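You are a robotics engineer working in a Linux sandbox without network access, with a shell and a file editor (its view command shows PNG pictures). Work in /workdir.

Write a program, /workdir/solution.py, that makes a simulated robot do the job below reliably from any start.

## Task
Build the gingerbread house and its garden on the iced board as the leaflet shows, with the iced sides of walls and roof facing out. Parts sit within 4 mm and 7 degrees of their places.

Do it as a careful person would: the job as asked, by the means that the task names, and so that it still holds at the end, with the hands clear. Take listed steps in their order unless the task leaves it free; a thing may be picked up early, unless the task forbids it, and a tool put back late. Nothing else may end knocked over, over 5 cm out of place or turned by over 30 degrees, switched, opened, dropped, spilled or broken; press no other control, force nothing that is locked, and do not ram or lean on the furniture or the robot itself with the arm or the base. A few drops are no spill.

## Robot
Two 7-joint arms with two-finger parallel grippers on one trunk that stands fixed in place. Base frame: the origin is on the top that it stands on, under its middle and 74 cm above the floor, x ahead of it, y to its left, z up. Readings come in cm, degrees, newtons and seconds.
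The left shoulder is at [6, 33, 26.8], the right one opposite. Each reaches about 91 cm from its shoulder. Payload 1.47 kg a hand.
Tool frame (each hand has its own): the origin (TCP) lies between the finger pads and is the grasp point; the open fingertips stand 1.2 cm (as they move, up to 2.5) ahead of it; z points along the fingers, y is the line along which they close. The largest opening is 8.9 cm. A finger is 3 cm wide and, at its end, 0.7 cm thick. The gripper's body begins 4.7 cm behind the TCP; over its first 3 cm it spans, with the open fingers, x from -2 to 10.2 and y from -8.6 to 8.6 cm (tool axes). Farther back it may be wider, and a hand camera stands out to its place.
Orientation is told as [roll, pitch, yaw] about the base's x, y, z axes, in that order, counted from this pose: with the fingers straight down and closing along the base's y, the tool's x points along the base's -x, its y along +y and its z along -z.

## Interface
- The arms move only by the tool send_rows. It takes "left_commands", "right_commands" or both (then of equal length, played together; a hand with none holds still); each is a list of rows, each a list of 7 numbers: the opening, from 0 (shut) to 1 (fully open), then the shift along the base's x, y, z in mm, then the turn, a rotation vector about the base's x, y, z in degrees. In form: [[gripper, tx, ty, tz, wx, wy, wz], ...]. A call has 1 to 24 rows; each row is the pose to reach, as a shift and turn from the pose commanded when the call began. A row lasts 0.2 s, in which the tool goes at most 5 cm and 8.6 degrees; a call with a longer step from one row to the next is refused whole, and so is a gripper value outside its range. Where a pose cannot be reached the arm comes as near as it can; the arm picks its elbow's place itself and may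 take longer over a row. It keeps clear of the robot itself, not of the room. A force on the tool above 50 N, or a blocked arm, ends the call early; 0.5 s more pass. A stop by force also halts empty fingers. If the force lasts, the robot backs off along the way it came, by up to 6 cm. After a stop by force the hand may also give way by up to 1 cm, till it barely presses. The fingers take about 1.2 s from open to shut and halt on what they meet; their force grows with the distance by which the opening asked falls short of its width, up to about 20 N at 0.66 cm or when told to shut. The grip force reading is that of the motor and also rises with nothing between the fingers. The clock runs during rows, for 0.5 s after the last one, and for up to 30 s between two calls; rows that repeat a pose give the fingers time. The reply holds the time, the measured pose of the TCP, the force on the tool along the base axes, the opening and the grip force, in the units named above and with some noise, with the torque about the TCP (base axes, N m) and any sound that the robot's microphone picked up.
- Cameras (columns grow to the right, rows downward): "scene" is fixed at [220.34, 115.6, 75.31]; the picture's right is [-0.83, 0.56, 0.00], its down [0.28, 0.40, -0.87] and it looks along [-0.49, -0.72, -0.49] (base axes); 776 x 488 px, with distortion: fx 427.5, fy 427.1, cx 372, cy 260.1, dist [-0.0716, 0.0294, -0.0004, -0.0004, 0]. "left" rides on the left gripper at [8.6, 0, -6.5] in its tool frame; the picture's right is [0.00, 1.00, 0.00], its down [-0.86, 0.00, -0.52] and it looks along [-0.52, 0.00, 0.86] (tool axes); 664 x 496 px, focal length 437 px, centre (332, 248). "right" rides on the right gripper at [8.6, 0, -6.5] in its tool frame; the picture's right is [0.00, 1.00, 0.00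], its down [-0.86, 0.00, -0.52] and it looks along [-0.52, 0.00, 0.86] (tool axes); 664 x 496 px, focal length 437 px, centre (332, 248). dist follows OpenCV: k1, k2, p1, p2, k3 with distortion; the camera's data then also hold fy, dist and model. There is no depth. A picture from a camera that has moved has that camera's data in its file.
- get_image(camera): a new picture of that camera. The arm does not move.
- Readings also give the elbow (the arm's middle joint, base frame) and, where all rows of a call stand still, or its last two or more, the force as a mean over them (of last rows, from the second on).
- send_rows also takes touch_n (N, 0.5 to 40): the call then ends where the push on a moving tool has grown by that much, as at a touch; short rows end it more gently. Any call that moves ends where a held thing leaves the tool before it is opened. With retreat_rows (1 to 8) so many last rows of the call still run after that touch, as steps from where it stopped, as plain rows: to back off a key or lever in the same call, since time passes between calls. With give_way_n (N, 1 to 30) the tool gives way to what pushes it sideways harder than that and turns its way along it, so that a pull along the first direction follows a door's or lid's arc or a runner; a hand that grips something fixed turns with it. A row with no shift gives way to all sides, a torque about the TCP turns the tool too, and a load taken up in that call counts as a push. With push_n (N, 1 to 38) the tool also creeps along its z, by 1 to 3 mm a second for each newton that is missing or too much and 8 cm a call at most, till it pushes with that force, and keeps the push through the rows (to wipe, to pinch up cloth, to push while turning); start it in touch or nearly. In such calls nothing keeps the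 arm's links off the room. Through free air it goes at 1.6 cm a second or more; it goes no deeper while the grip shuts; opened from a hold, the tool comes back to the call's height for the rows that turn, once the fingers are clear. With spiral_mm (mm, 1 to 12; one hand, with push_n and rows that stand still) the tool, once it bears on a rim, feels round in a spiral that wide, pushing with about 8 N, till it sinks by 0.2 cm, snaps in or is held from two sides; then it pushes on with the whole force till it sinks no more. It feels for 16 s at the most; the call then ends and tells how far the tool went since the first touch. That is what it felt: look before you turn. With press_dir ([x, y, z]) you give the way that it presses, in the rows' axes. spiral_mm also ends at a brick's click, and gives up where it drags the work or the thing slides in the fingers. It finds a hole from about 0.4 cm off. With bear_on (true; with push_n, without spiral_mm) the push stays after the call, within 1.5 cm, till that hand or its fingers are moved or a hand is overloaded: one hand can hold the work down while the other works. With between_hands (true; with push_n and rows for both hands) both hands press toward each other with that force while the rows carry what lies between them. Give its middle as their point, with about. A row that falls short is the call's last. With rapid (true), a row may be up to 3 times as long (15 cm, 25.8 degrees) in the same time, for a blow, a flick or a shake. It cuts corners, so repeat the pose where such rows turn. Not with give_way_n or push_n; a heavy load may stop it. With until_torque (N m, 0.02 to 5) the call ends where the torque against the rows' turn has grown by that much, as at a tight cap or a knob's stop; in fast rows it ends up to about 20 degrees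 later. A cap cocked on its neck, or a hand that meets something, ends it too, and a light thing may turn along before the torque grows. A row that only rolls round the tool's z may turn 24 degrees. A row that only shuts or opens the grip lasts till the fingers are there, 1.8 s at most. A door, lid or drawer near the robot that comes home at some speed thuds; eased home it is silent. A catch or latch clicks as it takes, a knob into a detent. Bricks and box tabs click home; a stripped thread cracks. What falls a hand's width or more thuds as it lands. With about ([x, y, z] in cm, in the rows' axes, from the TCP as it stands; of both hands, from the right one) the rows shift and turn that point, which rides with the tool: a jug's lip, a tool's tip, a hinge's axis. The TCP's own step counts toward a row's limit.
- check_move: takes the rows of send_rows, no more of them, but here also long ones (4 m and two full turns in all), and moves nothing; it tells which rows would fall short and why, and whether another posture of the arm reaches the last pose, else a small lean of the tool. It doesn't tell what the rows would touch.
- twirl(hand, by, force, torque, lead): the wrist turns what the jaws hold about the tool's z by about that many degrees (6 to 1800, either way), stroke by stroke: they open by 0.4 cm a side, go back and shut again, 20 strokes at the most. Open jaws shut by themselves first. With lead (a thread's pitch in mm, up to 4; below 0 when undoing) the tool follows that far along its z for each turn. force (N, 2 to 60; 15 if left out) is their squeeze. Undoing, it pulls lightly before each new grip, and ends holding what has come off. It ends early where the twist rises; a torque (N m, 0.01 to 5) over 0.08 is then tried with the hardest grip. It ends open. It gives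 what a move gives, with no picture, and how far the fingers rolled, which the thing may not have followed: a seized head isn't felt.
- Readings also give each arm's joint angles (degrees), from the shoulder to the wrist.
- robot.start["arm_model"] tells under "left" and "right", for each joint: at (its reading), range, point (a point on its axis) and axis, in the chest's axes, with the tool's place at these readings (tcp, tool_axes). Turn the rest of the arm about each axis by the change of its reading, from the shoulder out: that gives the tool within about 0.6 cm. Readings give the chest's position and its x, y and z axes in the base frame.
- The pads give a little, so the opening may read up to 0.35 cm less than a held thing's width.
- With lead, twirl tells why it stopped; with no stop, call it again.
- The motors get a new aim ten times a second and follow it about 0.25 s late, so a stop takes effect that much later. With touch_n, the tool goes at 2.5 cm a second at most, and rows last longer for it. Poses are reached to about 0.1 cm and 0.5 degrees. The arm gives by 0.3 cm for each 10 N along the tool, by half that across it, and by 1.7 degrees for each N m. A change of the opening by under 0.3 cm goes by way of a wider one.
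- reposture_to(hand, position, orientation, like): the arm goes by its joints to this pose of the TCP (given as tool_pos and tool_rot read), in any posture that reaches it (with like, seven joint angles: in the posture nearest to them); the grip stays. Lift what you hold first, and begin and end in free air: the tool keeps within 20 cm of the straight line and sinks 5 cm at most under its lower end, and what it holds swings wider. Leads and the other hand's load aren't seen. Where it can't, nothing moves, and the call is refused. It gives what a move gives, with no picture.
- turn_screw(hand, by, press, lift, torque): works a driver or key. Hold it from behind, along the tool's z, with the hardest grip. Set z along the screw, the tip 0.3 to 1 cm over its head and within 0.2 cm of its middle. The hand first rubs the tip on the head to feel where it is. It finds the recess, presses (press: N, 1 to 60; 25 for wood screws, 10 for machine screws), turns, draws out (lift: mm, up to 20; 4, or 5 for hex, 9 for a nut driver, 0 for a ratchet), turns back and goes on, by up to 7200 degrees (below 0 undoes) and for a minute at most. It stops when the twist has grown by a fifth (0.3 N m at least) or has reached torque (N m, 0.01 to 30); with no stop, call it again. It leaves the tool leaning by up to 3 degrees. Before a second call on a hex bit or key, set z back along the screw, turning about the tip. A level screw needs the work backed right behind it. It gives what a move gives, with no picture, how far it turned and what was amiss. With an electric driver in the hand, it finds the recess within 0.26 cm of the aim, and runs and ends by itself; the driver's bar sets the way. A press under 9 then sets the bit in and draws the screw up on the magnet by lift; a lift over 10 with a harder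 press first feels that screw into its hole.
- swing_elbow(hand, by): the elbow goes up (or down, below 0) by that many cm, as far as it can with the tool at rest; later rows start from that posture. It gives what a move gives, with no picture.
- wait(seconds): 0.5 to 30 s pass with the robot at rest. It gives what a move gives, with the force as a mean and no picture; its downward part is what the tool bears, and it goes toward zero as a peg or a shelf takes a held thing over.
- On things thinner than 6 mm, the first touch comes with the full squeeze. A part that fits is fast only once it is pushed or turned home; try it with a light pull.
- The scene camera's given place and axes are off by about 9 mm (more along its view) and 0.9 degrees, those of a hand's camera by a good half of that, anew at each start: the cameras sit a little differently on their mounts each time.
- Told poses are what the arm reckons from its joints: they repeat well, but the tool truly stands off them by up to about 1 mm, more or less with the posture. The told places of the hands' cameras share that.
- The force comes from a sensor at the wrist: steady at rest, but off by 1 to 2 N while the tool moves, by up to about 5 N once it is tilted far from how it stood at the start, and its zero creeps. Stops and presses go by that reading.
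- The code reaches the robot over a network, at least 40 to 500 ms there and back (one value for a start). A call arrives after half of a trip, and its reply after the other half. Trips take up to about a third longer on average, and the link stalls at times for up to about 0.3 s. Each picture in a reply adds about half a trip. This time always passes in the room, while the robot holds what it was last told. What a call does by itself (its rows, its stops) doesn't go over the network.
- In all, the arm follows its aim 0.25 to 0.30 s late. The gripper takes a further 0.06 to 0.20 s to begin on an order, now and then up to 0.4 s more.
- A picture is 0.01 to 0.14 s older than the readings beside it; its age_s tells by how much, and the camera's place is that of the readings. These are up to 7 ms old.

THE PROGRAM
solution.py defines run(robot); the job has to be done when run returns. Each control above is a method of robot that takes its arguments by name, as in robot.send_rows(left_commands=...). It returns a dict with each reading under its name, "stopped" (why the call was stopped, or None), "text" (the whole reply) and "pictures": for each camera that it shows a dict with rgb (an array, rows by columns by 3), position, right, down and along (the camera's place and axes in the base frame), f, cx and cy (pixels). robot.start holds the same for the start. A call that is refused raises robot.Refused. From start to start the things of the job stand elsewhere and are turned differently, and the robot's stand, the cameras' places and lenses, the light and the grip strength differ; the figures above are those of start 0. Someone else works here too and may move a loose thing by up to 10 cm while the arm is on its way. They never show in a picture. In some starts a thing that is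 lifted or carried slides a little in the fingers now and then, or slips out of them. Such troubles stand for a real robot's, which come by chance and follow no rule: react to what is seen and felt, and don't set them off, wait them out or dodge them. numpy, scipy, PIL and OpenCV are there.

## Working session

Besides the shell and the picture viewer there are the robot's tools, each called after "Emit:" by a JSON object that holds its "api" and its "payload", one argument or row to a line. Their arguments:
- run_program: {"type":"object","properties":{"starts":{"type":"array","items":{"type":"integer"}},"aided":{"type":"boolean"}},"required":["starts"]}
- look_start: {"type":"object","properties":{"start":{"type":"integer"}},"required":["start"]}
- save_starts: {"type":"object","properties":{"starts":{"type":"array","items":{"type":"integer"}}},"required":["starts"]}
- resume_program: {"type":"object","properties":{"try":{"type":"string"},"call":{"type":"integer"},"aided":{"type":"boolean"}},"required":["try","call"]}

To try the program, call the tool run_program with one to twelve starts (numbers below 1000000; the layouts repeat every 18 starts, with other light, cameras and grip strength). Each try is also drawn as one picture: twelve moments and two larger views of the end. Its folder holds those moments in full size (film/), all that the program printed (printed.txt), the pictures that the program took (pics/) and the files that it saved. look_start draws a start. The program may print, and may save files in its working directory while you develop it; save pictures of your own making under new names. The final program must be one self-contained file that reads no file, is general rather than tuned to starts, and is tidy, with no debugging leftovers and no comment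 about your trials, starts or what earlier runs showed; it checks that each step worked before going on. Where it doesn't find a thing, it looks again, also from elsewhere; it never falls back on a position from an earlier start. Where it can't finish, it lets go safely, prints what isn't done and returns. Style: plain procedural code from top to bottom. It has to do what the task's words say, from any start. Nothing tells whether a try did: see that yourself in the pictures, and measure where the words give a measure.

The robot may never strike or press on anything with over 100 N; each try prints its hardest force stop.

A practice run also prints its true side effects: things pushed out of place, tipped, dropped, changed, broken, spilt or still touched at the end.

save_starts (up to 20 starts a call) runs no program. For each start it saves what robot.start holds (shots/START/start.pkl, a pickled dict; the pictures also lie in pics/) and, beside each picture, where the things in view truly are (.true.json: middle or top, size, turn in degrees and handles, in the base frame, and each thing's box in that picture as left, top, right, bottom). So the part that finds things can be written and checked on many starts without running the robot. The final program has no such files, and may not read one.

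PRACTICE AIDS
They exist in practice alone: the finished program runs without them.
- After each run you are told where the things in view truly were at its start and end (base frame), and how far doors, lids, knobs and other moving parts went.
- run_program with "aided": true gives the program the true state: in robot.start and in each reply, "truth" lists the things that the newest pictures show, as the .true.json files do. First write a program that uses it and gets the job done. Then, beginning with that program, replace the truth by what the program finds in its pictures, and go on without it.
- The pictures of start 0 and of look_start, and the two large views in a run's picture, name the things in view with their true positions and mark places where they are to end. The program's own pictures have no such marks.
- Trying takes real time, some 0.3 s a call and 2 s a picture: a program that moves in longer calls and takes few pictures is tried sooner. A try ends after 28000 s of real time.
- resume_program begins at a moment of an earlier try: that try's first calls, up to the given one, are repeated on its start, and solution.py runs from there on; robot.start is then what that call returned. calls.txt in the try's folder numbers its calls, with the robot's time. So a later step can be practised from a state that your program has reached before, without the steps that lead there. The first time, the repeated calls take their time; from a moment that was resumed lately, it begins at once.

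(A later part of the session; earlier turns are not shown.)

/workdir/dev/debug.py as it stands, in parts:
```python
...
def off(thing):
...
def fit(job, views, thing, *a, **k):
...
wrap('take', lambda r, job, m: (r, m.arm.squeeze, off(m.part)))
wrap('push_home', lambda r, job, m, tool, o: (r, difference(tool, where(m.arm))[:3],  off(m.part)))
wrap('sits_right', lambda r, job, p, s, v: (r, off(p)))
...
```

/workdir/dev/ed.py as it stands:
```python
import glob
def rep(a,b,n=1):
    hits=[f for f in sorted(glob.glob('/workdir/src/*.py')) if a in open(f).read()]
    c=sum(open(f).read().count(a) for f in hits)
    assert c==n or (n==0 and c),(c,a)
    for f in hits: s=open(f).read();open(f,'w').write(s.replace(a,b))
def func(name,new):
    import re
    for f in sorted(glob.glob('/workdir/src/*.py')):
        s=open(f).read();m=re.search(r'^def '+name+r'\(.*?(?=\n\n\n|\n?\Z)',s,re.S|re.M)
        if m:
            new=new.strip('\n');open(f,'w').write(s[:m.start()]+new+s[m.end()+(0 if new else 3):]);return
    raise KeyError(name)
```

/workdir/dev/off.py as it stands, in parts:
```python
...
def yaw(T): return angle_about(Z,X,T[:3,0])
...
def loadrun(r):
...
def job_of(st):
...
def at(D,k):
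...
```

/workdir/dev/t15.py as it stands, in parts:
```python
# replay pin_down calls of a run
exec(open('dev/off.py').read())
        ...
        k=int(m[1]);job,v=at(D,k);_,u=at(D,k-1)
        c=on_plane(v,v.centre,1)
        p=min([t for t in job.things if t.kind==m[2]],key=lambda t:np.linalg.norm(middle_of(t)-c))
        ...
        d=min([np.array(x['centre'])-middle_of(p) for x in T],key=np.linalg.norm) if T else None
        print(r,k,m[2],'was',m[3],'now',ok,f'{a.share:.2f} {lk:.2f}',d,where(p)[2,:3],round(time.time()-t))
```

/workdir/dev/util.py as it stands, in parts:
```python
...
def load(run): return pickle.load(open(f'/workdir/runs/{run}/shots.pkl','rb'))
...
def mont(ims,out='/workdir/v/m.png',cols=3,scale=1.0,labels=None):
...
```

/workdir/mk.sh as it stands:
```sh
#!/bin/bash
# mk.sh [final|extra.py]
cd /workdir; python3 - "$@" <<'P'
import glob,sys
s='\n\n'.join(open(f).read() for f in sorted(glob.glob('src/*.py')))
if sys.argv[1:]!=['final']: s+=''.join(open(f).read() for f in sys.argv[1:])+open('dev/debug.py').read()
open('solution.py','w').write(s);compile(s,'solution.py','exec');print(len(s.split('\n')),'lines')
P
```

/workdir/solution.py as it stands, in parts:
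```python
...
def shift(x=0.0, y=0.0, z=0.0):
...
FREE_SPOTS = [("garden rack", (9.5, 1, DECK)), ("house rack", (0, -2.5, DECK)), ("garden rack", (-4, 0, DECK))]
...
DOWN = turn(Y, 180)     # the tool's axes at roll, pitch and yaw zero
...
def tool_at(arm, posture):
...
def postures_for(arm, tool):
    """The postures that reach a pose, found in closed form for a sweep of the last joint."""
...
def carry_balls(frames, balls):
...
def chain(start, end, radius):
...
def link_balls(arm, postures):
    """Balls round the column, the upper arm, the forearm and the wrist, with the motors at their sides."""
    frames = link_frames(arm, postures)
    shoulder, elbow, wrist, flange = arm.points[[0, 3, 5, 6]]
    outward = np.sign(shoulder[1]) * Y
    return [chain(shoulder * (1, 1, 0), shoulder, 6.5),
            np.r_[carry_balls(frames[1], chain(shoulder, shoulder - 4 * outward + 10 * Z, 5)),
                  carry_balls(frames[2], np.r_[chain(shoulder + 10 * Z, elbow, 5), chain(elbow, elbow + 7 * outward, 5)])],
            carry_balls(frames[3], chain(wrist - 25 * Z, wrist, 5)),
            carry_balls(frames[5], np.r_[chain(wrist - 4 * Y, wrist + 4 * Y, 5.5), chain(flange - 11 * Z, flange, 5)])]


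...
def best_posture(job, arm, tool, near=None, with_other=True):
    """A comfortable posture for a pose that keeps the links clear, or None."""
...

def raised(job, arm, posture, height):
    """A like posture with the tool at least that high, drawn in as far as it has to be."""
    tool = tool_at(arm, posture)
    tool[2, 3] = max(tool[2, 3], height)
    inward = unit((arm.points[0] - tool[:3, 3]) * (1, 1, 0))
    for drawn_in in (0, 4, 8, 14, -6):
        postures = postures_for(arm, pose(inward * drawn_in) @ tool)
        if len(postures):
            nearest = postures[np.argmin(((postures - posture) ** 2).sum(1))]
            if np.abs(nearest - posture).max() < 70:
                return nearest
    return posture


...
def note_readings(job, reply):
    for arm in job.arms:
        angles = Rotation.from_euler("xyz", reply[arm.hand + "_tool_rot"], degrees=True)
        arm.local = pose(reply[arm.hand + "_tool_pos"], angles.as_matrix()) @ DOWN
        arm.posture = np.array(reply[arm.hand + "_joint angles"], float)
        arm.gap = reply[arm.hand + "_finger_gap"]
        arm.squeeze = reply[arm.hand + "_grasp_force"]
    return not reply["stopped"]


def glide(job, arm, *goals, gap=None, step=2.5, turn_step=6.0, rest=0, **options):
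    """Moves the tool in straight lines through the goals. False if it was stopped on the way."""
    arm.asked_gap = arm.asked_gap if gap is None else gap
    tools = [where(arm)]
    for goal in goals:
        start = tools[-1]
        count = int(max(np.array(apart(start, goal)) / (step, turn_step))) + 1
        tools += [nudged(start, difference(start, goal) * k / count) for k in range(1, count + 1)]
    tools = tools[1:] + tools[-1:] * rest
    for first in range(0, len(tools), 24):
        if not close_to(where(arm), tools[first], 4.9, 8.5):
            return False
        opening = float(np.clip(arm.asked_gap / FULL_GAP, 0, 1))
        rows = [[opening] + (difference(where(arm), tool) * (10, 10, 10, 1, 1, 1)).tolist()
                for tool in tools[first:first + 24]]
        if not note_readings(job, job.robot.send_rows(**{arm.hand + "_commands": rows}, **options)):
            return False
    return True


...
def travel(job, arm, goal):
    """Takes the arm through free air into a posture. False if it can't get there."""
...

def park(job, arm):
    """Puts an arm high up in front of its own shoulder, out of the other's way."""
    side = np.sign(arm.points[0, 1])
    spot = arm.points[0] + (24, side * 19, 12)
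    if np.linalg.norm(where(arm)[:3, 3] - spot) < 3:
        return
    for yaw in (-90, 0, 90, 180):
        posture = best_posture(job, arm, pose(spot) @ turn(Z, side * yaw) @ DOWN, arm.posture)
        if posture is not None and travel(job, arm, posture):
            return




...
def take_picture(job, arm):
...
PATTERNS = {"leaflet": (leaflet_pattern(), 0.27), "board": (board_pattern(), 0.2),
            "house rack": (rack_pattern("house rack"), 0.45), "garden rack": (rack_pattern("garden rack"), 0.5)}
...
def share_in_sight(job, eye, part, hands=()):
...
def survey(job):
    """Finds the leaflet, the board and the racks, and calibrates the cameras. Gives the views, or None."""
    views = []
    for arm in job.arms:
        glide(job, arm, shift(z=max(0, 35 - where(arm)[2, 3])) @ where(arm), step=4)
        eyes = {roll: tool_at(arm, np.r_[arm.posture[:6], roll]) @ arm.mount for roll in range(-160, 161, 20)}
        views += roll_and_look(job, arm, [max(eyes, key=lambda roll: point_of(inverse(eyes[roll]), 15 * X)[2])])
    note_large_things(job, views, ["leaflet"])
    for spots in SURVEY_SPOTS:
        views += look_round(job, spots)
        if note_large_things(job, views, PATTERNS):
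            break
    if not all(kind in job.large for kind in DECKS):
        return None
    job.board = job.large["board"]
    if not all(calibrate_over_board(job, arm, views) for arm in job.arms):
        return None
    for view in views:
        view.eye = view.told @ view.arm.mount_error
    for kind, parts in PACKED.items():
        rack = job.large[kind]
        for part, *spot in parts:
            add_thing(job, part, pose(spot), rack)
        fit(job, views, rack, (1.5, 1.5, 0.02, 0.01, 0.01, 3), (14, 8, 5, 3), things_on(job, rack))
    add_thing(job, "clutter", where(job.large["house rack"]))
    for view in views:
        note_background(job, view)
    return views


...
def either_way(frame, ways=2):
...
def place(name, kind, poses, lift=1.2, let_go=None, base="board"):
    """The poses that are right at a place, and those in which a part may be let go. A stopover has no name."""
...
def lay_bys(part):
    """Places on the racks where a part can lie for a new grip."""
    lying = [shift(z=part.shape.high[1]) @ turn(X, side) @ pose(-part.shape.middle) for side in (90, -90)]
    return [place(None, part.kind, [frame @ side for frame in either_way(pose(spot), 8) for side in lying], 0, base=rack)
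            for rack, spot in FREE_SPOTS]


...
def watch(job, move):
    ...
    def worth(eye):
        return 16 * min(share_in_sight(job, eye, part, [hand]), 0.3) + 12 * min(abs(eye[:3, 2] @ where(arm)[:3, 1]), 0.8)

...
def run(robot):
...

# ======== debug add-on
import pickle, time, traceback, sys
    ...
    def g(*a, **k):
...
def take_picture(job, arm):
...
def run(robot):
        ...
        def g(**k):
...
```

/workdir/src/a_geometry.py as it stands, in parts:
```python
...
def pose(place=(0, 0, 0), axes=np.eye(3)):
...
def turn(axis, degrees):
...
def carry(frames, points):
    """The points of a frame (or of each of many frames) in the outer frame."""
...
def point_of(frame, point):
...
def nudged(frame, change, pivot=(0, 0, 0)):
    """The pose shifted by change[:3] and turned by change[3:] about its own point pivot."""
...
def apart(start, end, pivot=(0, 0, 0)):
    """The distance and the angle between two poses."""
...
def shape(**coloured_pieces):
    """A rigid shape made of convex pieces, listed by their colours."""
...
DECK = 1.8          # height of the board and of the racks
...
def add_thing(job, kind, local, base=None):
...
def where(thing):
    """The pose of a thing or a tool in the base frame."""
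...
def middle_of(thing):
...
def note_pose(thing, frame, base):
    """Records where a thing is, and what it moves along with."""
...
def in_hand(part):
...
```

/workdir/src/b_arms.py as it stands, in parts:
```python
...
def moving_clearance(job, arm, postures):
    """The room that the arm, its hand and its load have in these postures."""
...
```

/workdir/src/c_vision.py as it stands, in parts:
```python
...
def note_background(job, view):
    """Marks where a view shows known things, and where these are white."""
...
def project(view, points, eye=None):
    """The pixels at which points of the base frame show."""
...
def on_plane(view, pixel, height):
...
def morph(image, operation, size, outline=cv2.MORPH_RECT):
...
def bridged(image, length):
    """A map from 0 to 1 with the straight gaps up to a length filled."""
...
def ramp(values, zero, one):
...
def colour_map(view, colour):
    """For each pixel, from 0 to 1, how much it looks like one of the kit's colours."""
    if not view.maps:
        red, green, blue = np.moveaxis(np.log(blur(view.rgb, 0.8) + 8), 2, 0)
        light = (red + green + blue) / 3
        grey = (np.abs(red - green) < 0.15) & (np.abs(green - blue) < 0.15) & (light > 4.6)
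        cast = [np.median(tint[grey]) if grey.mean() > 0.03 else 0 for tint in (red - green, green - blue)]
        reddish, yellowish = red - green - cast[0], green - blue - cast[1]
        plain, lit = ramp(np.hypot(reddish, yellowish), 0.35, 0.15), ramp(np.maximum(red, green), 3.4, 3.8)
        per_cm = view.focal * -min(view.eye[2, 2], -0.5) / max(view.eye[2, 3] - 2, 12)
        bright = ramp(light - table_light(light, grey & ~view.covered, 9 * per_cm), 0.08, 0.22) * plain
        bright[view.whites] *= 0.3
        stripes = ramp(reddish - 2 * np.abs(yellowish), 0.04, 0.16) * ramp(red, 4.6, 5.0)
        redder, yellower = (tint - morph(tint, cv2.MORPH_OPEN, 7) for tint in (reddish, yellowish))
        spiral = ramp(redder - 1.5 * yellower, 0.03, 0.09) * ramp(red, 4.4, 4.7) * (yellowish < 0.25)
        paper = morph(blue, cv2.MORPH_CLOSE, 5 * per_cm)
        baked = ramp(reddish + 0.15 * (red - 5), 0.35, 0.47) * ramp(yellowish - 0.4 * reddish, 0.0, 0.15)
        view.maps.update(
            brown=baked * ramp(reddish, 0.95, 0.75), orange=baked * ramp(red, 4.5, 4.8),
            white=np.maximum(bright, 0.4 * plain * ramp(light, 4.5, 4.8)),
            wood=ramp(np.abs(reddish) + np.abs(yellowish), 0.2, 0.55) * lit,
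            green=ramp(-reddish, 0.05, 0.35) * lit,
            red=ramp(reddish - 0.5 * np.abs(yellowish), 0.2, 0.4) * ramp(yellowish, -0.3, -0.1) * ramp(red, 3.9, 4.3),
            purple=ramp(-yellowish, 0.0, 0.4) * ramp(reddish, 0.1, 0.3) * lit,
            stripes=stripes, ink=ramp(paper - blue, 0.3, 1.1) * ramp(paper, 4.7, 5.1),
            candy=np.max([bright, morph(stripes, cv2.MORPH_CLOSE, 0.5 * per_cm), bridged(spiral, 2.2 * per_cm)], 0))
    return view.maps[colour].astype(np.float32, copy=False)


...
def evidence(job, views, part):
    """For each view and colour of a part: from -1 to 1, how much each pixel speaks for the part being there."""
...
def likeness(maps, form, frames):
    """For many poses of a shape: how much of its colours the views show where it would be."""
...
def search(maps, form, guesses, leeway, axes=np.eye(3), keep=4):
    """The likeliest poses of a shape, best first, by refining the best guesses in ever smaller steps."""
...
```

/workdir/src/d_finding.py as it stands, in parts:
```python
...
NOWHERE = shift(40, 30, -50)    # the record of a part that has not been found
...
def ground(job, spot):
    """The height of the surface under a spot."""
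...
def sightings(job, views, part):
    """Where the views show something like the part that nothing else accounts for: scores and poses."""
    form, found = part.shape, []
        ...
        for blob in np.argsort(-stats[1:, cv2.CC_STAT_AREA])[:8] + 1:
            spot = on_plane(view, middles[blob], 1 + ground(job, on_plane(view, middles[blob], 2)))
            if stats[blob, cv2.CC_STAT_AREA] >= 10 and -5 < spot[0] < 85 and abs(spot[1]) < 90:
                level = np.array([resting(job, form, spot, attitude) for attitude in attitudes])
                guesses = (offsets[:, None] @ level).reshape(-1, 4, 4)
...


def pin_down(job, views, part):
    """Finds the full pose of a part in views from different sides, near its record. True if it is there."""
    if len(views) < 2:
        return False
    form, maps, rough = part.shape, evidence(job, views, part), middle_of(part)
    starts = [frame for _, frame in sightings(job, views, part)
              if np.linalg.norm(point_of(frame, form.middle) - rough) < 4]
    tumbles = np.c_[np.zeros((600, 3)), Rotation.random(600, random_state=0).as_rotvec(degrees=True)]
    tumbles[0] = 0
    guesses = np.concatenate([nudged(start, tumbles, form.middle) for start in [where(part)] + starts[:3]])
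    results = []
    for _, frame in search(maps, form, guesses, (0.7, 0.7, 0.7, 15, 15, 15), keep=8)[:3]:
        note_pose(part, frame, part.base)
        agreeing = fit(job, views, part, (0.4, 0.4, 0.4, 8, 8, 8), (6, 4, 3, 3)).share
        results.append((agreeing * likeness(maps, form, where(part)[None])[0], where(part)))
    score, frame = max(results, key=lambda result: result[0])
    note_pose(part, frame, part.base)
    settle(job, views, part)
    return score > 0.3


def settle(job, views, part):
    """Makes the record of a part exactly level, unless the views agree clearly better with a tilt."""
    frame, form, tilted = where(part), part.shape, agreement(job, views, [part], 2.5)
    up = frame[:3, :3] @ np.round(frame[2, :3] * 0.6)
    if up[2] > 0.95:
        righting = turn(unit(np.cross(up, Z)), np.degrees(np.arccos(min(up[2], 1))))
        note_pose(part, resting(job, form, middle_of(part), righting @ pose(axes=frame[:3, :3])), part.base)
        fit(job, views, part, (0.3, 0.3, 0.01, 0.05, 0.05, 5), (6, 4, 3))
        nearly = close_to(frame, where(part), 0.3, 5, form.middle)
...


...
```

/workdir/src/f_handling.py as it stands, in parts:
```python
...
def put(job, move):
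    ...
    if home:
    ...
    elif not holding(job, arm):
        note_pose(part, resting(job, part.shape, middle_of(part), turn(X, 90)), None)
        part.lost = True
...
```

View /workdir/v/m.png

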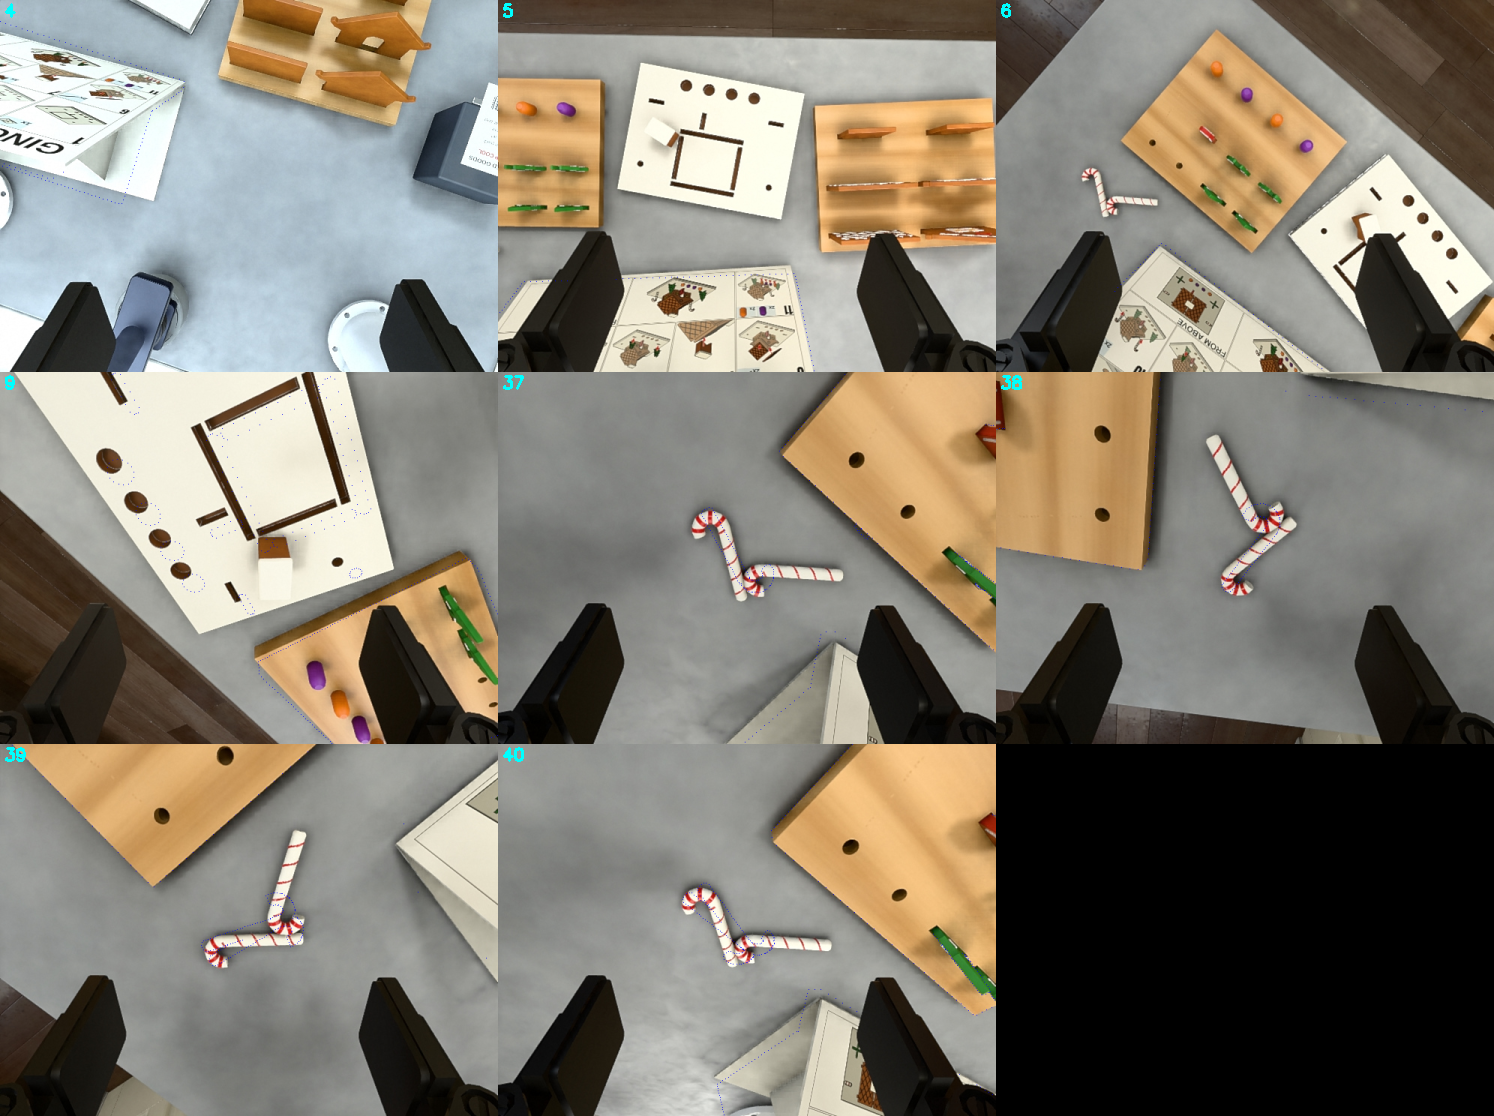

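```bash
cd /workdir && cat > dev/t12.py <<'EOF'
# t12.py map run:k,k ... : crops round the picture's middle (or the held part) with a colour map
exec(open('dev/off.py').read())
ims=[];ms=[];lab=[]
for a in sys.argv[2:]:
    r,ks=a.split(':');D=loadrun(r)
    for k in map(int,ks.split(',')):
        job,v=at(D,k);p=[t for t in job.things if in_hand(t)]
        q=np.clip((project(v,middle_of(p[0])) if p else v.centre).astype(int),120,(664-120,496-120));c=lambda im:im[q[1]-120:q[1]+120,q[0]-120:q[0]+120]
        ims.append(np.vstack([c(v.rgb.astype(np.uint8)),c(np.dstack([np.uint8(colour_map(v,sys.argv[1])*255)]*3))]));lab.append(f'{r[-2:]}:{k}')
mont(ims,cols=6,scale=1,labels=lab)
EOF
python3 dev/t12.py candy 023_start6:37,38 023_start11:17,18 023_start7:19,20
```

```text
(no output)
```

View /workdir/v/m.png

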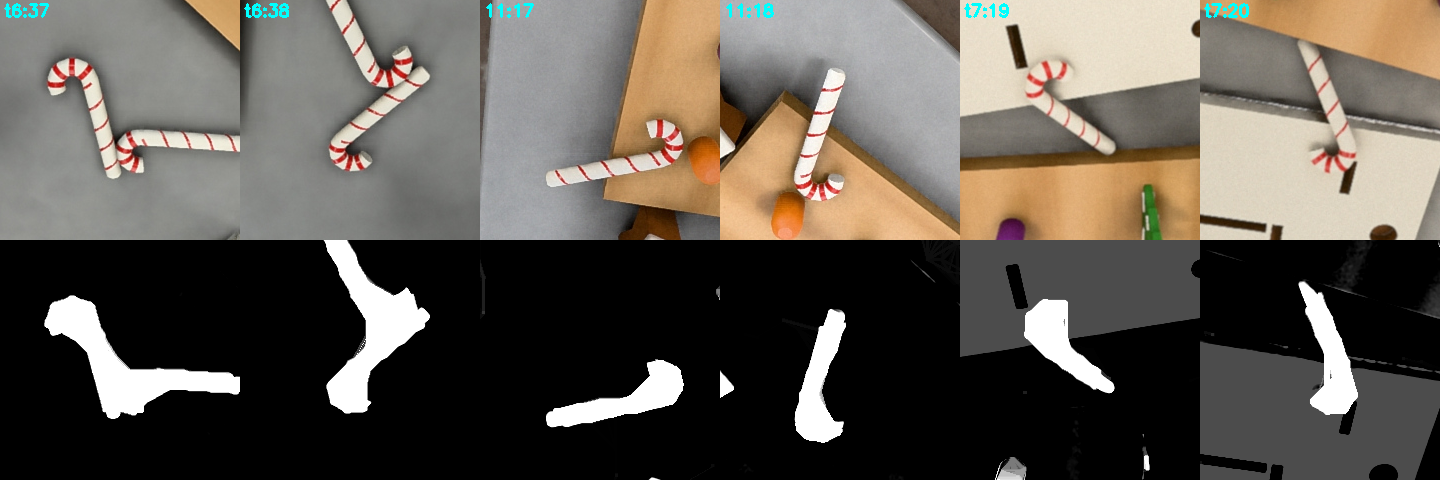

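```bash
cd /workdir && cat > /tmp/e9.py <<'EOF'
exec(open('dev/ed.py').read())
rep('''        bright[view.whites] *= 0.3
''','''        bright[view.whites] *= 0.3
        doubtful = plain * np.where(view.whites, 0.85, 0.4)
''')
rep('''white=np.maximum(bright, 0.4 * plain * ramp(light, 4.5, 4.8)),''','''white=np.maximum(bright, doubtful * ramp(light, 4.5, 4.8)),''')
rep('''            candy=np.max([bright, morph(stripes, cv2.MORPH_CLOSE, 0.5 * per_cm), bridged(spiral, 2.2 * per_cm)], 0))''',
'''            candy=np.max([bright, morph(stripes, cv2.MORPH_CLOSE, 0.5 * per_cm),
                          bridged(spiral, 2.2 * per_cm) * np.maximum(doubtful, spiral)], 0))''')
func('resting','''
def resting(form, spot, attitude, height):
    """The pose of a shape that rests in this attitude at a height, with its middle over a spot."""
    lowest = carry(attitude, form.corners)[:, 2].min()
    return pose(np.r_[spot[:2] - point_of(attitude, form.middle)[:2], height - lowest]) @ attitude
''')
rep('''resting(job, form, spot, attitude) for attitude in attitudes''','''resting(form, spot, attitude, height) for attitude in attitudes''')
rep('''            spot = on_plane(view, middles[blob], 1 + ground(job, on_plane(view, middles[blob], 2)))
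''','''            height = ground(job, on_plane(view, middles[blob], 2))
            spot = on_plane(view, middles[blob], 1 + height)
''')
rep('''        note_pose(part, resting(job, form, middle_of(part), righting @ pose(axes=frame[:3, :3])), part.base)
''','''        levels = [resting(form, middle_of(part), righting @ pose(axes=frame[:3, :3]), height) for height in (0, DECK)]
        note_pose(part, min(levels, key=lambda level: apart(frame, level, form.middle)[0]), part.base)
''')
rep('''resting(job, part.shape, middle_of(part), turn(X, 90))''','''resting(part.shape, middle_of(part), turn(X, 90), 0)''')
func('pin_down','''
def pin_down(job, views, part):
    """Finds the full pose of a part in views from different sides, near its record. True if it is there."""
    if len(views) < 2:
        return False
    form, maps, rough = part.shape, evidence(job, views, part), middle_of(part)
    tumbles = np.c_[np.zeros((500, 3)), Rotation.random(500, random_state=0).as_rotvec(degrees=True)]
    starts = [where(part)]
    for view in views:
        for _, frame in sightings(job, [view], part):
            ray = point_of(frame, form.middle) - view.eye[:3, 3]
            if np.linalg.norm(point_of(frame, form.middle) - rough) < 4:
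                at_depths = np.array([pose(ray * rise / ray[2]) @ frame for rise in np.arange(-2.4, 2.5, 0.3)])
                starts.append(at_depths[np.argmax(likeness(maps, form, at_depths))])
    tumbled = np.concatenate([nudged(start, tumbles, form.middle) for start in starts[:4]])
    results = []
    for _, frame in (search(maps, form, starts, (0.3, 0.3, 0.3, 5, 5, 5), keep=2)
                     + search(maps, form, tumbled, (0.7, 0.7, 0.7, 15, 15, 15), keep=8)[:3]):
        note_pose(part, frame, part.base)
        agreeing = fit(job, views, part, (0.4, 0.4, 0.4, 8, 8, 8), (6, 4, 3, 3)).share
        results.append((agreeing * likeness(maps, form, where(part)[None])[0], where(part)))
    score, frame = max(results, key=lambda result: result[0])
    note_pose(part, frame, part.base)
    settle(job, views, part)
    return score > 0.3
''')
EOF
python3 /tmp/e9.py; sed -i "s/c=on_plane(v,v.centre,1)/c=on_plane(v,v.centre,1);[(setattr(w,'eye',w.told@w.arm.mount_error)) for w in (u,v)]/; s/print(r,k,m\[2\],'was',m\[3\],'now',ok/print(r[-2:],k,m[2],m[3][0],ok/" dev/t15.py
timeout 550 python3 dev/t15.py 023_start{6,11,7,0,2,3} & timeout 550 python3 dev/t15.py 023_start{8,10,14,17} 018_start12 > /tmp/o2; wait; cat /tmp/o2
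cat > dev/t16.py <<'EOF'
# sightings in survey views
exec(open('dev/off.py').read())
for r in sys.argv[1:]:
    D=loadrun(r);job=job_of(D['log'][15]['state']);views=[at(D,k)[1] for k in range(9)]
    job.things=[t for t in job.things if t.kind not in('chimney','cane')]
    for v in views: v.eye=v.told@job.arms[v.arm.hand=='right'].mount_error;note_background(job,v)
    for kind in('chimney','cane'):
        p=add_thing(job,kind,NOWHERE);S=sightings(job,views,p);o=[]
        for s,f in S:
            m=point_of(f,p.shape.middle)
            if all(np.linalg.norm(m-x)>3 for _,x in o): o.append((s,m))
        print(r[-2:],kind,' '.join(f'{s:.2f}@{m[0]:.0f},{m[1]:.0f}' for s,m in o[:5]))
EOF
python3 dev/t16.py 023_start{6,11,0} & python3 dev/t16.py 023_start{7,8,14}; wait
```

```text
t6 29 cane F True 0.88 1.03 [ 0.08  0.07 -0.  ] [-0.  1.  0.] 1
t6 38 cane T True 0.86 1.04 [0.1  0.03 0.01] [-0.  1.  0.] 2
t6 40 cane T True 0.75 0.70 [ 0.58 -0.7   0.  ] [-0.  1. -0.] 2
11 16 chimney T True 0.89 0.52 [-0.01 -0.01  0.03] [0. 0. 1.] 1
11 18 cane T True 0.86 0.87 [-0.02 -0.03 -0.01] [-0.  1. -0.] 1
11 20 cane T True 0.92 0.81 [-0.03 -0.09  0.01] [0. 1. 0.] 1
t7 16 chimney T True 0.88 0.56 [ 0.06 -0.    0.04] [-0. -0.  1.] 1
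t7 18 cane T True 0.90 0.95 [ 0.19 -0.06  0.01] [-0.  1.  0.] 2
t7 20 cane T True 0.75 0.83 [ 0.13 -0.1  -0.05] [-0.09 -0.94  0.34] 1
t0 16 chimney T True 0.90 0.69 [0.07 0.08 0.  ] [ 0.82 -0.    0.57] 1
t0 18 cane T True 0.90 1.01 [-0.1   0.1   0.01] [-0.  1.  0.] 2
t0 20 cane T True 0.89 0.84 [-0.02  0.06 -0.02] [-0.  1. -0.] 2
t2 16 chimney T True 0.86 0.61 [-0.07 -0.09  0.03] [0. 0. 1.] 1
t2 18 cane T True 0.85 0.88 [-0.01  0.03 -0.02] [-0.  1. -0.] 1
t2 20 cane T True 0.92 0.85 [ 0.04 -0.09 -0.01] [-0.  1.  0.] 1
t3 16 chimney T True 0.81 0.72 [-0.02 -0.    0.01] [-0.  1.  0.] 1
t3 18 cane T True 0.91 0.98 [-0.11 -0.06 -0.01] [-0.  1.  0.] 1
t3 20 cane T True 0.92 0.97 [ 0.   -0.04  0.01] [-0.  1.  0.] 1
t8 16 chimney T True 0.86 0.58 [ 0.07 -0.01  0.02] [ 0. -0.  1.] 1
t8 18 cane T True 0.85 0.92 [0.11 0.01 0.01] [-0.  1. -0.] 2
t8 20 cane T True 0.87 0.88 [0.07 0.12 0.02] [-0.  1. -0.] 1
10 16 chimney T True 0.86 0.71 [ 0.08 -0.02  0.02] [-1.  0.  0.] 1
10 18 cane T True 0.93 0.94 [0.01 0.03 0.01] [0. 1. 0.] 1
10 20 cane T True 0.92 0.98 [0.03 0.02 0.01] [0. 1. 0.] 1
14 16 chimney T True 0.85 0.73 [ 0.01 -0.05  0.02] [0. 1. 0.] 1
14 18 cane T True 0.94 0.94 [-0.07 -0.07 -0.01] [-0.  1.  0.] 2
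14 20 cane T True 0.93 0.85 [ 0.1  -0.04 -0.  ] [-0.  1.  0.] 1
17 16 chimney T True 0.73 0.62 [ 0.03 -0.13 -0.  ] [ 1. -0.  0.] 1
17 18 cane T True 0.91 0.97 [-0.08 -0.13 -0.01] [-0.  1.  0.] 1
17 20 cane T True 0.91 0.96 [0.02 0.02 0.02] [-0.  1.  0.] 1
12 16 chimney T True 0.75 0.55 [-0.02 -0.11  0.04] [-0.  0.  1.] 1
12 18 cane T True 0.88 0.99 [-0.01 -0.19 -0.02] [-0.  1. -0.] 2
12 20 cane F False 0.36 0.53 [ 2.19 58.41 -1.08] [ 0.42 -0.85  0.31] 1
12 22 cane T True 0.88 0.95 [-0.12 -0.06  0.03] [ 0. -1.  0.] 1
t6 chimney 0.51@55,27 0.30@53,24
t6 cane 1.13@33,57 1.10@31,63
11 chimney 0.59@55,47
11 cane 1.06@59,41 0.95@34,41
t0 chimney 0.67@48,20 0.44@49,18 0.41@46,25
t0 cane 1.08@40,55 0.89@62,58
t7 chimney 0.51@63,23
t7 cane 0.99@58,10 0.94@45,11
t8 chimney 0.72@4,10
t8 cane 1.08@27,31 1.01@36,20
14 chimney 0.74@41,33
14 cane 0.99@34,4 0.83@60,7
```

```bash
cd /workdir && cat > /tmp/t.py <<'EOF'
exec(open('dev/off.py').read())
for n in (0,2,3,6,7,8,10,11,14,15,16,17):
    D=loadrun(f'023_start{n}');o=[]
    for k in (3,15):
        job=job_of(D['log'][k]['state']);L=job.large.get('leaflet')
        o.append((L and (L.local[:2,3],round(yaw(L.local))),[a.swing for a in job.arms]))
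    print(n,*o,[a.posture.round() for a in job.arms][1])
D=loadrun('023_start15');job=job_of(D['log'][17]['state']);a=job.arms[0];print(a.posture,moving_clearance(job,a,[a.posture]),where(a)[:3,3])
EOF
python3 /tmp/t.py
```

```text
0 ((array([25.6,  2.4]), 88), [15, -165]) ((array([25.6,  2.8]), 88), [15, -165]) [-23. -32. -10. 120.  -5.  92.  58.]
2 ((array([28.4, -1.6]), 96), [-165, -20]) ((array([28.4, -1.2]), 96), [-165, -20]) [-19. -33. -13. 120.  -7.  93.  60.]
3 ((array([ 24.8, -11.2]), -48), [-165, -165]) ((array([27.2, -4.4]), 92), [-165, 5]) [ 34. -51. -39. 117. -31. 105.  89.]
6 ((array([32.8, 28.8]), 92), [-35, -165]) ((array([32.4, 28.8]), 92), [-35, -165]) [  4.   3. -27.  86.  -6.  86.  58.]
7 ((array([27.6, -3.2]), 92), [-165, 0]) ((array([27.6, -3.2]), 92), [-165, 0]) [ 31. -50. -38. 117. -29. 103.  87.]
8 ((array([ 32.4, -28. ]), -40), [-165, -165]) ((array([ 31.2, -21.2]), 132), [-165, 10]) [ 37. -53. -40. 117. -32. 106.  91.]
10 ((array([28.4, -1.2]), 92), [-165, -5]) ((array([28.4, -0.8]), 92), [-165, -10]) [ 37. -53. -40. 117. -32. 106.  90.]
11 ((array([26.4,  0.8]), 88), [10, -165]) ((array([26.4,  0.8]), 88), [10, -165]) [-24. -32. -10. 120.  -5.  92.  58.]
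14 ((array([29.2, -4.4]), 92), [-165, -10]) ((array([29.6, -4.4]), 92), [-165, -15]) [ 34. -51. -39. 117. -30. 104.  89.]
15 ((array([26.4,  2. ]), 84), [0, -165]) ((array([26.8,  2.4]), 88), [10, -165]) [-24. -32. -10. 119.  -5.  92.  58.]
16 ((array([27.2,  0. ]), 84), [-10, -165]) ((array([26.8,  0. ]), 84), [-5, -165]) [-24. -32. -10. 120.  -5.  92.  58.]
17 ((array([26.8, -4.4]), 84), [-165, 30]) ((array([27.2, -3.6]), 88), [-165, 15]) [ 29. -48. -38. 117. -28. 102.  85.]
[-53.6 -50.9  29.  162.7  23.   85.2 175. ] 1.7941427642254162 [22.01 37.07 15.81]
```

```bash
cd /workdir && for n in 3 8 17; do grep -m2 locate runs/023_start$n/log.txt; done; cat > /tmp/t.py <<'EOF'
exec(open('dev/off.py').read())
ims=[]
for n in (3,8):
    D=loadrun(f'023_start{n}')
    for k in range(4): ims.append(at(D,k)[1].rgb.astype(np.uint8))
mont(ims,cols=4,scale=.5,labels=list('01230123'))
EOF
python3 /tmp/t.py
```

```text
[6 10s/15 p1] locate 0.28 [ 24.8 -11.2] -48.00 cpu 2.3
[25 35s/54 p8] locate 0.37 [27.2 -4.4] 92.00 cpu 2.8
[6 12s/17 p1] locate 0.29 [ 32.4 -28. ] -40.00 cpu 2.4
[24 46s/73 p8] locate 0.38 [ 31.2 -21.2] 132.00 cpu 2.7
[6 12s/18 p1] locate 0.40 [26.8 -4.4] 84.00 cpu 2.3
[23 38s/57 p8] locate 0.47 [27.2 -3.6] 88.00 cpu 2.8
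```

View /workdir/v/m.png

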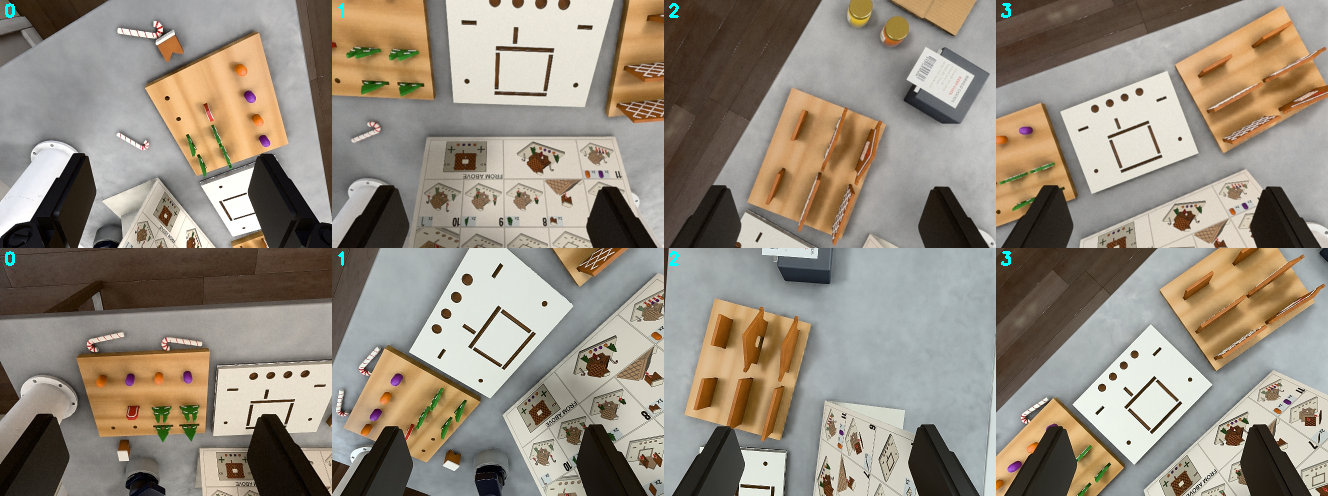

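```bash
cd /workdir && cat > /tmp/e10.py <<'EOF'
exec(open('dev/ed.py').read())
func('park','''
def park(job, arm):
    """Puts an arm high up in front of its own shoulder, out of the other's way."""
    side = np.sign(arm.points[0, 1])
    for offset, yaw in product(((24, side * 19, 12), (28, side * 4, 16)), (-90, 0, 90, 180)):
        spot = arm.points[0] + offset
        if np.linalg.norm(where(arm)[:3, 3] - spot) < 3:
            return
        posture = best_posture(job, arm, pose(spot) @ turn(Z, side * yaw) @ DOWN, arm.posture)
        if posture is not None and posture[0] > arm.swing and travel(job, arm, posture):
            return
''')
rep('''15 * X)[2])])
''','''15 * X)[2])])
        glide(job, arm, shift(z=4) @ where(arm) @ turn(Y, -20))
        views.append(take_picture(job, arm))
''')
rep('def raised(job, arm, posture, height)','def raised(arm, posture, height)')
rep('raised(job, arm, ','raised(arm, ',2)
rep('''                  carry_balls(frames[2], np.r_[chain(shoulder + 10 * Z, elbow, 5), chain(elbow, elbow + 7 * outward, 5)])],''','''                  carry_balls(frames[2], chain(shoulder + 10 * Z, elbow, 5)),
                  carry_balls(frames[2], chain(elbow, elbow + 7 * outward, 5))],''')
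rep('''    return [place(None, part.kind, [frame @ side for frame in either_way(pose(spot), 8) for side in lying], 0, base=rack)
            for rack, spot in FREE_SPOTS]''','''    return [place(None, part.kind, [way @ side for way in either_way(pose(spot), 8) for side in lying], 0, base=rack)
            for rack, spot in FREE_SPOTS]''')
rep('''        return 16 * min(share_in_sight(job, eye, part, [hand]), 0.3) + 12 * min(abs(eye[:3, 2] @ where(arm)[:3, 1]), 0.8)''','''        facing = abs(eye[:3, 2] @ where(arm)[:3, 1])
        return 16 * min(share_in_sight(job, eye, part, [hand]), 0.3) + 12 * min(facing, 0.8)''')
EOF
python3 /tmp/e10.py; ./mk.sh; python3 dev/lint.py
cat > dev/smoke.py <<'EOF'
# runs solution.py against a kinematic stand-in with the vision results stubbed
import sys,pickle,os,glob
src=open('/workdir/solution.py').read();parts=src.split('# ======== debug add-on')
exec(parts[0])
D=pickle.load(open(f'/workdir/runs/{sys.argv[1]}/log.pkl','rb'));st=D['log'][-1 if len(sys.argv)<3 else int(sys.argv[2])]['state']
os.chdir('/tmp');rnd=np.random.default_rng(1)
class R:
    class Refused(Exception): pass
    def __init__(s):
        s.A={a['hand']:SimpleNamespace(**a) for a in st['arms']};s.start=s.rep()
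    def rep(s,**k):
        r=dict(stopped=None,text='',time_s=0,**k)
        for h,a in s.A.items():
            r.update({h+'_tool_pos':a.local[:3,3],h+'_tool_rot':Rotation.from_matrix((a.local@DOWN)[:3,:3]).as_euler('xyz',degrees=True),h+'_joint angles':a.posture,h+'_finger_gap':a.gap+.2,h+'_grasp_force':3.5})
        return r
    def wait(s,**k): return s.rep()
    def reposture_to(s,hand,like,**k):
        a=s.A[hand];a.posture=np.array(like);a.local=tool_at(a,a.posture);return s.rep()
    def send_rows(s,**k):
        for h,a in s.A.items():
            rows=k.get(h+'_commands')
            if rows:
                r=np.array(rows[2 if k.get('touch_n')==1.2 and rnd.random()<.3 else -1]);a.gap=r[0]*8.88;a.local=nudged(a.local,r[1:]/(10,10,10,1,1,1));P=postures_for(a,a.local)
                if len(P): a.posture=P[np.argmin(np.abs(P-a.posture).sum(1))]
        return s.rep()
    def get_image(s,camera):
        p=dict(D['log'][5]['pic']);p['rgb']=cv2.imdecode(p['rgb'],1)[...,::-1].copy();E=s.A[camera].local@s.A[camera].mount
        p.update(position=E[:3,3],right=E[:3,0],down=E[:3,1],along=E[:3,2]);return s.rep(pictures={camera:p})
def load_arm(start,hand): return SimpleNamespace(**st['arms'][hand=='right'])
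def survey(job):
    for k,l,b,p,lost in st['things'][1:]:
        if k in('chimney','cane'): LOOSE.append(l);continue
        t=add_thing(job,k,l.copy(),None if b is None else job.things[b])
        if k in PATTERNS: job.large[k]=t
    job.board=job.large['board'];return [1]
LOOSE=[]
def find(job,part,views): part.local=LOOSE.pop(0);return True
def agreement(*a): return SimpleNamespace(count=50,sought=60,share=.8)
def fit(*a,**k): return agreement()
def search(maps,form,g,*a,**k): return [(1,g[0])]
def evidence(*a): return []
if len(parts)>1: exec(parts[1])
run(R())
EOF
time timeout 560 python3 dev/smoke.py 023_start7 & sleep 1; wait; grep -E "next_move|FAILED|NO VIEW" /tmp/log.txt | cut -c1-150
```

```text
1931 lines
unused []
long []
g>", line 1805, in build
  File "<string>", line 1783, in clear_off_board
  File "<string>", line 1701, in carry_out
  File "<string>", line 19, in g
  File "<string>", line 1578, in take
  File "<string>", line 19, in g
  File "<string>", line 1558, in reach_round
  File "<string>", line 19, in g
  File "<string>", line 1550, in still_there
  File "<string>", line 26, in fit
  File "/workdir/dev/smoke.py", line 39, in fit
    def fit(*a,**k): return agreement()
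                            ~~~~~~~~~^^
TypeError: agreement() missing 3 required positional arguments: 'job', 'views', and 'things'

[3 0s/1 p0] END
[0 0s/1 p-1] next_move ===== None garden rack0 left w 0.96 1.10 3.68 4.20 gap 1.46 1.46 hover 4
real	0m1.286s
user	0m1.466s
sys	0m0.023s
```

```bash
cd /workdir && sed -i 's/def fit(\*a,\*\*k): return agreement()/def fit(*a,**k): return SimpleNamespace(count=50,sought=60,share=.8)/' dev/smoke.py; time timeout 560 python3 dev/smoke.py 023_start7; grep -E "next_move|FAILED|NO VIEW" /tmp/log.txt | sed 's/.*] //' | cut -c1-130
```

```text
Traceback (most recent call last):
  File "<string>", line 89, in run
  File "<string>", line 1829, in run
  File "<string>", line 1805, in build
  File "<string>", line 1783, in clear_off_board
  File "<string>", line 1701, in carry_out
  File "<string>", line 19, in g
  File "<string>", line 1683, in put
  File "<string>", line 1666, in insert
  File "<string>", line 20, in g
TypeError: <lambda>() missing 1 required positional argument: 'o'

[20 0s/2 p3] END
next_move ===== None garden rack0 left w 0.96 1.10 3.68 4.20 gap 1.46 1.46 hover 4
real	0m2.707s
user	0m3.006s
sys	0m0.105s
```

```bash
cd /workdir && sed -i "s/lambda r, job, m, tool, o: (r, difference(tool, where(m.arm))\[:3\],  off(m.part))/lambda r, job, m, tool: (r, difference(tool @ m.part.local, where(m.part))[:3])/" dev/debug.py; ./mk.sh; time timeout 560 python3 dev/smoke.py 023_start7; grep -E "next_move|FAILED|NO VIEW" /tmp/log.txt | sed 's/.*] next_move =====//' | cut -c1-130
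```

```text
1931 lines
The house and its garden are built.
[627 0s/57 p170] END
 None garden rack0 left w 0.96 1.10 3.68 4.20 gap 1.46 1.46 hover 4
 gable with the window gable with the window right w 0.70 0.00 0.00 0.88 gap 2.10 2.10 hover 2.20
 left wall left wall right w 0.70 0.00 0.00 0.88 gap 2.10 2.10 hover 9.20
 right wall right wall right w 0.70 0.00 0.00 0.80 gap 2.10 2.10 hover 9.20
 gable with the doorway gable with the doorway right w 0.70 1.00 1.00 2.30 gap 2.10 2.10 hover 8.20
 door door left w 0.70 1.00 1.00 1.60 gap 2.10 2.10 hover 11.20
 left roof left roof right w 0.70 0.00 0.20 1.06 gap 2.10 2.10 hover 2.20
 right roof right roof right w 0.70 0.50 4.10 5.08 gap 2.10 1.20 hover 2.20
 chimney chimney left w 2.56 0.00 0.00 0.63 gap 3.96 3.96 hover 2.20
 left tree foot left tree foot left w 0.60 0.00 0.00 0.90 gap 2.00 2.00 hover 2.20
 right tree foot right tree foot left w 0.60 0.50 0.50 1.12 gap 2.00 2.00 hover 2.20
 left tree tip left tree tip right w 0.60 0.00 1.46 2.29 gap 2.00 2.00 hover 5.75
 right tree tip right tree tip left w 0.60 0.00 1.46 2.43 gap 2.00 2.00 hover 5.75
 left candy cane garden rack1.2 left w 0.96 0.20 0.20 1.53 gap 2.36 2.36 hover 2.20 cpu 7.4
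 left candy cane left candy cane left w 0.96 0.00 0.00 0.78 gap 2.36 2.36 hover 2.20
 right candy cane garden rack1.2 left w 0.96 0.20 1.75 3.03 gap 1.46 2.36 hover 2.20 cpu 8.0
 right candy cane right candy cane left w 0.96 0.50 0.50 2.23 gap 2.36 2.36 hover 2.20
 gumdrop 1 gumdrop 1 left w 1.80 0.00 1.20 1.85 gap 3.20 3.20 hover 2.20
 gumdrop 2 gumdrop 2 left w 1.80 0.00 1.20 2.14 gap 3.20 2.30 hover 2.20
 gumdrop 3 gumdrop 3 left w 1.80 0.00 1.20 2.13 gap 3.20 2.30 hover 2.20
 gumdrop 4 gumdrop 4 left w 1.80 0.00 1.20 1.76 gap 3.20 2.30 hover 2.20
real	0m58.086s
user	1m6.208s
sys	0m0.266s
```

```bash
cd /workdir
./mk.sh
```

```text
1931 lines
```

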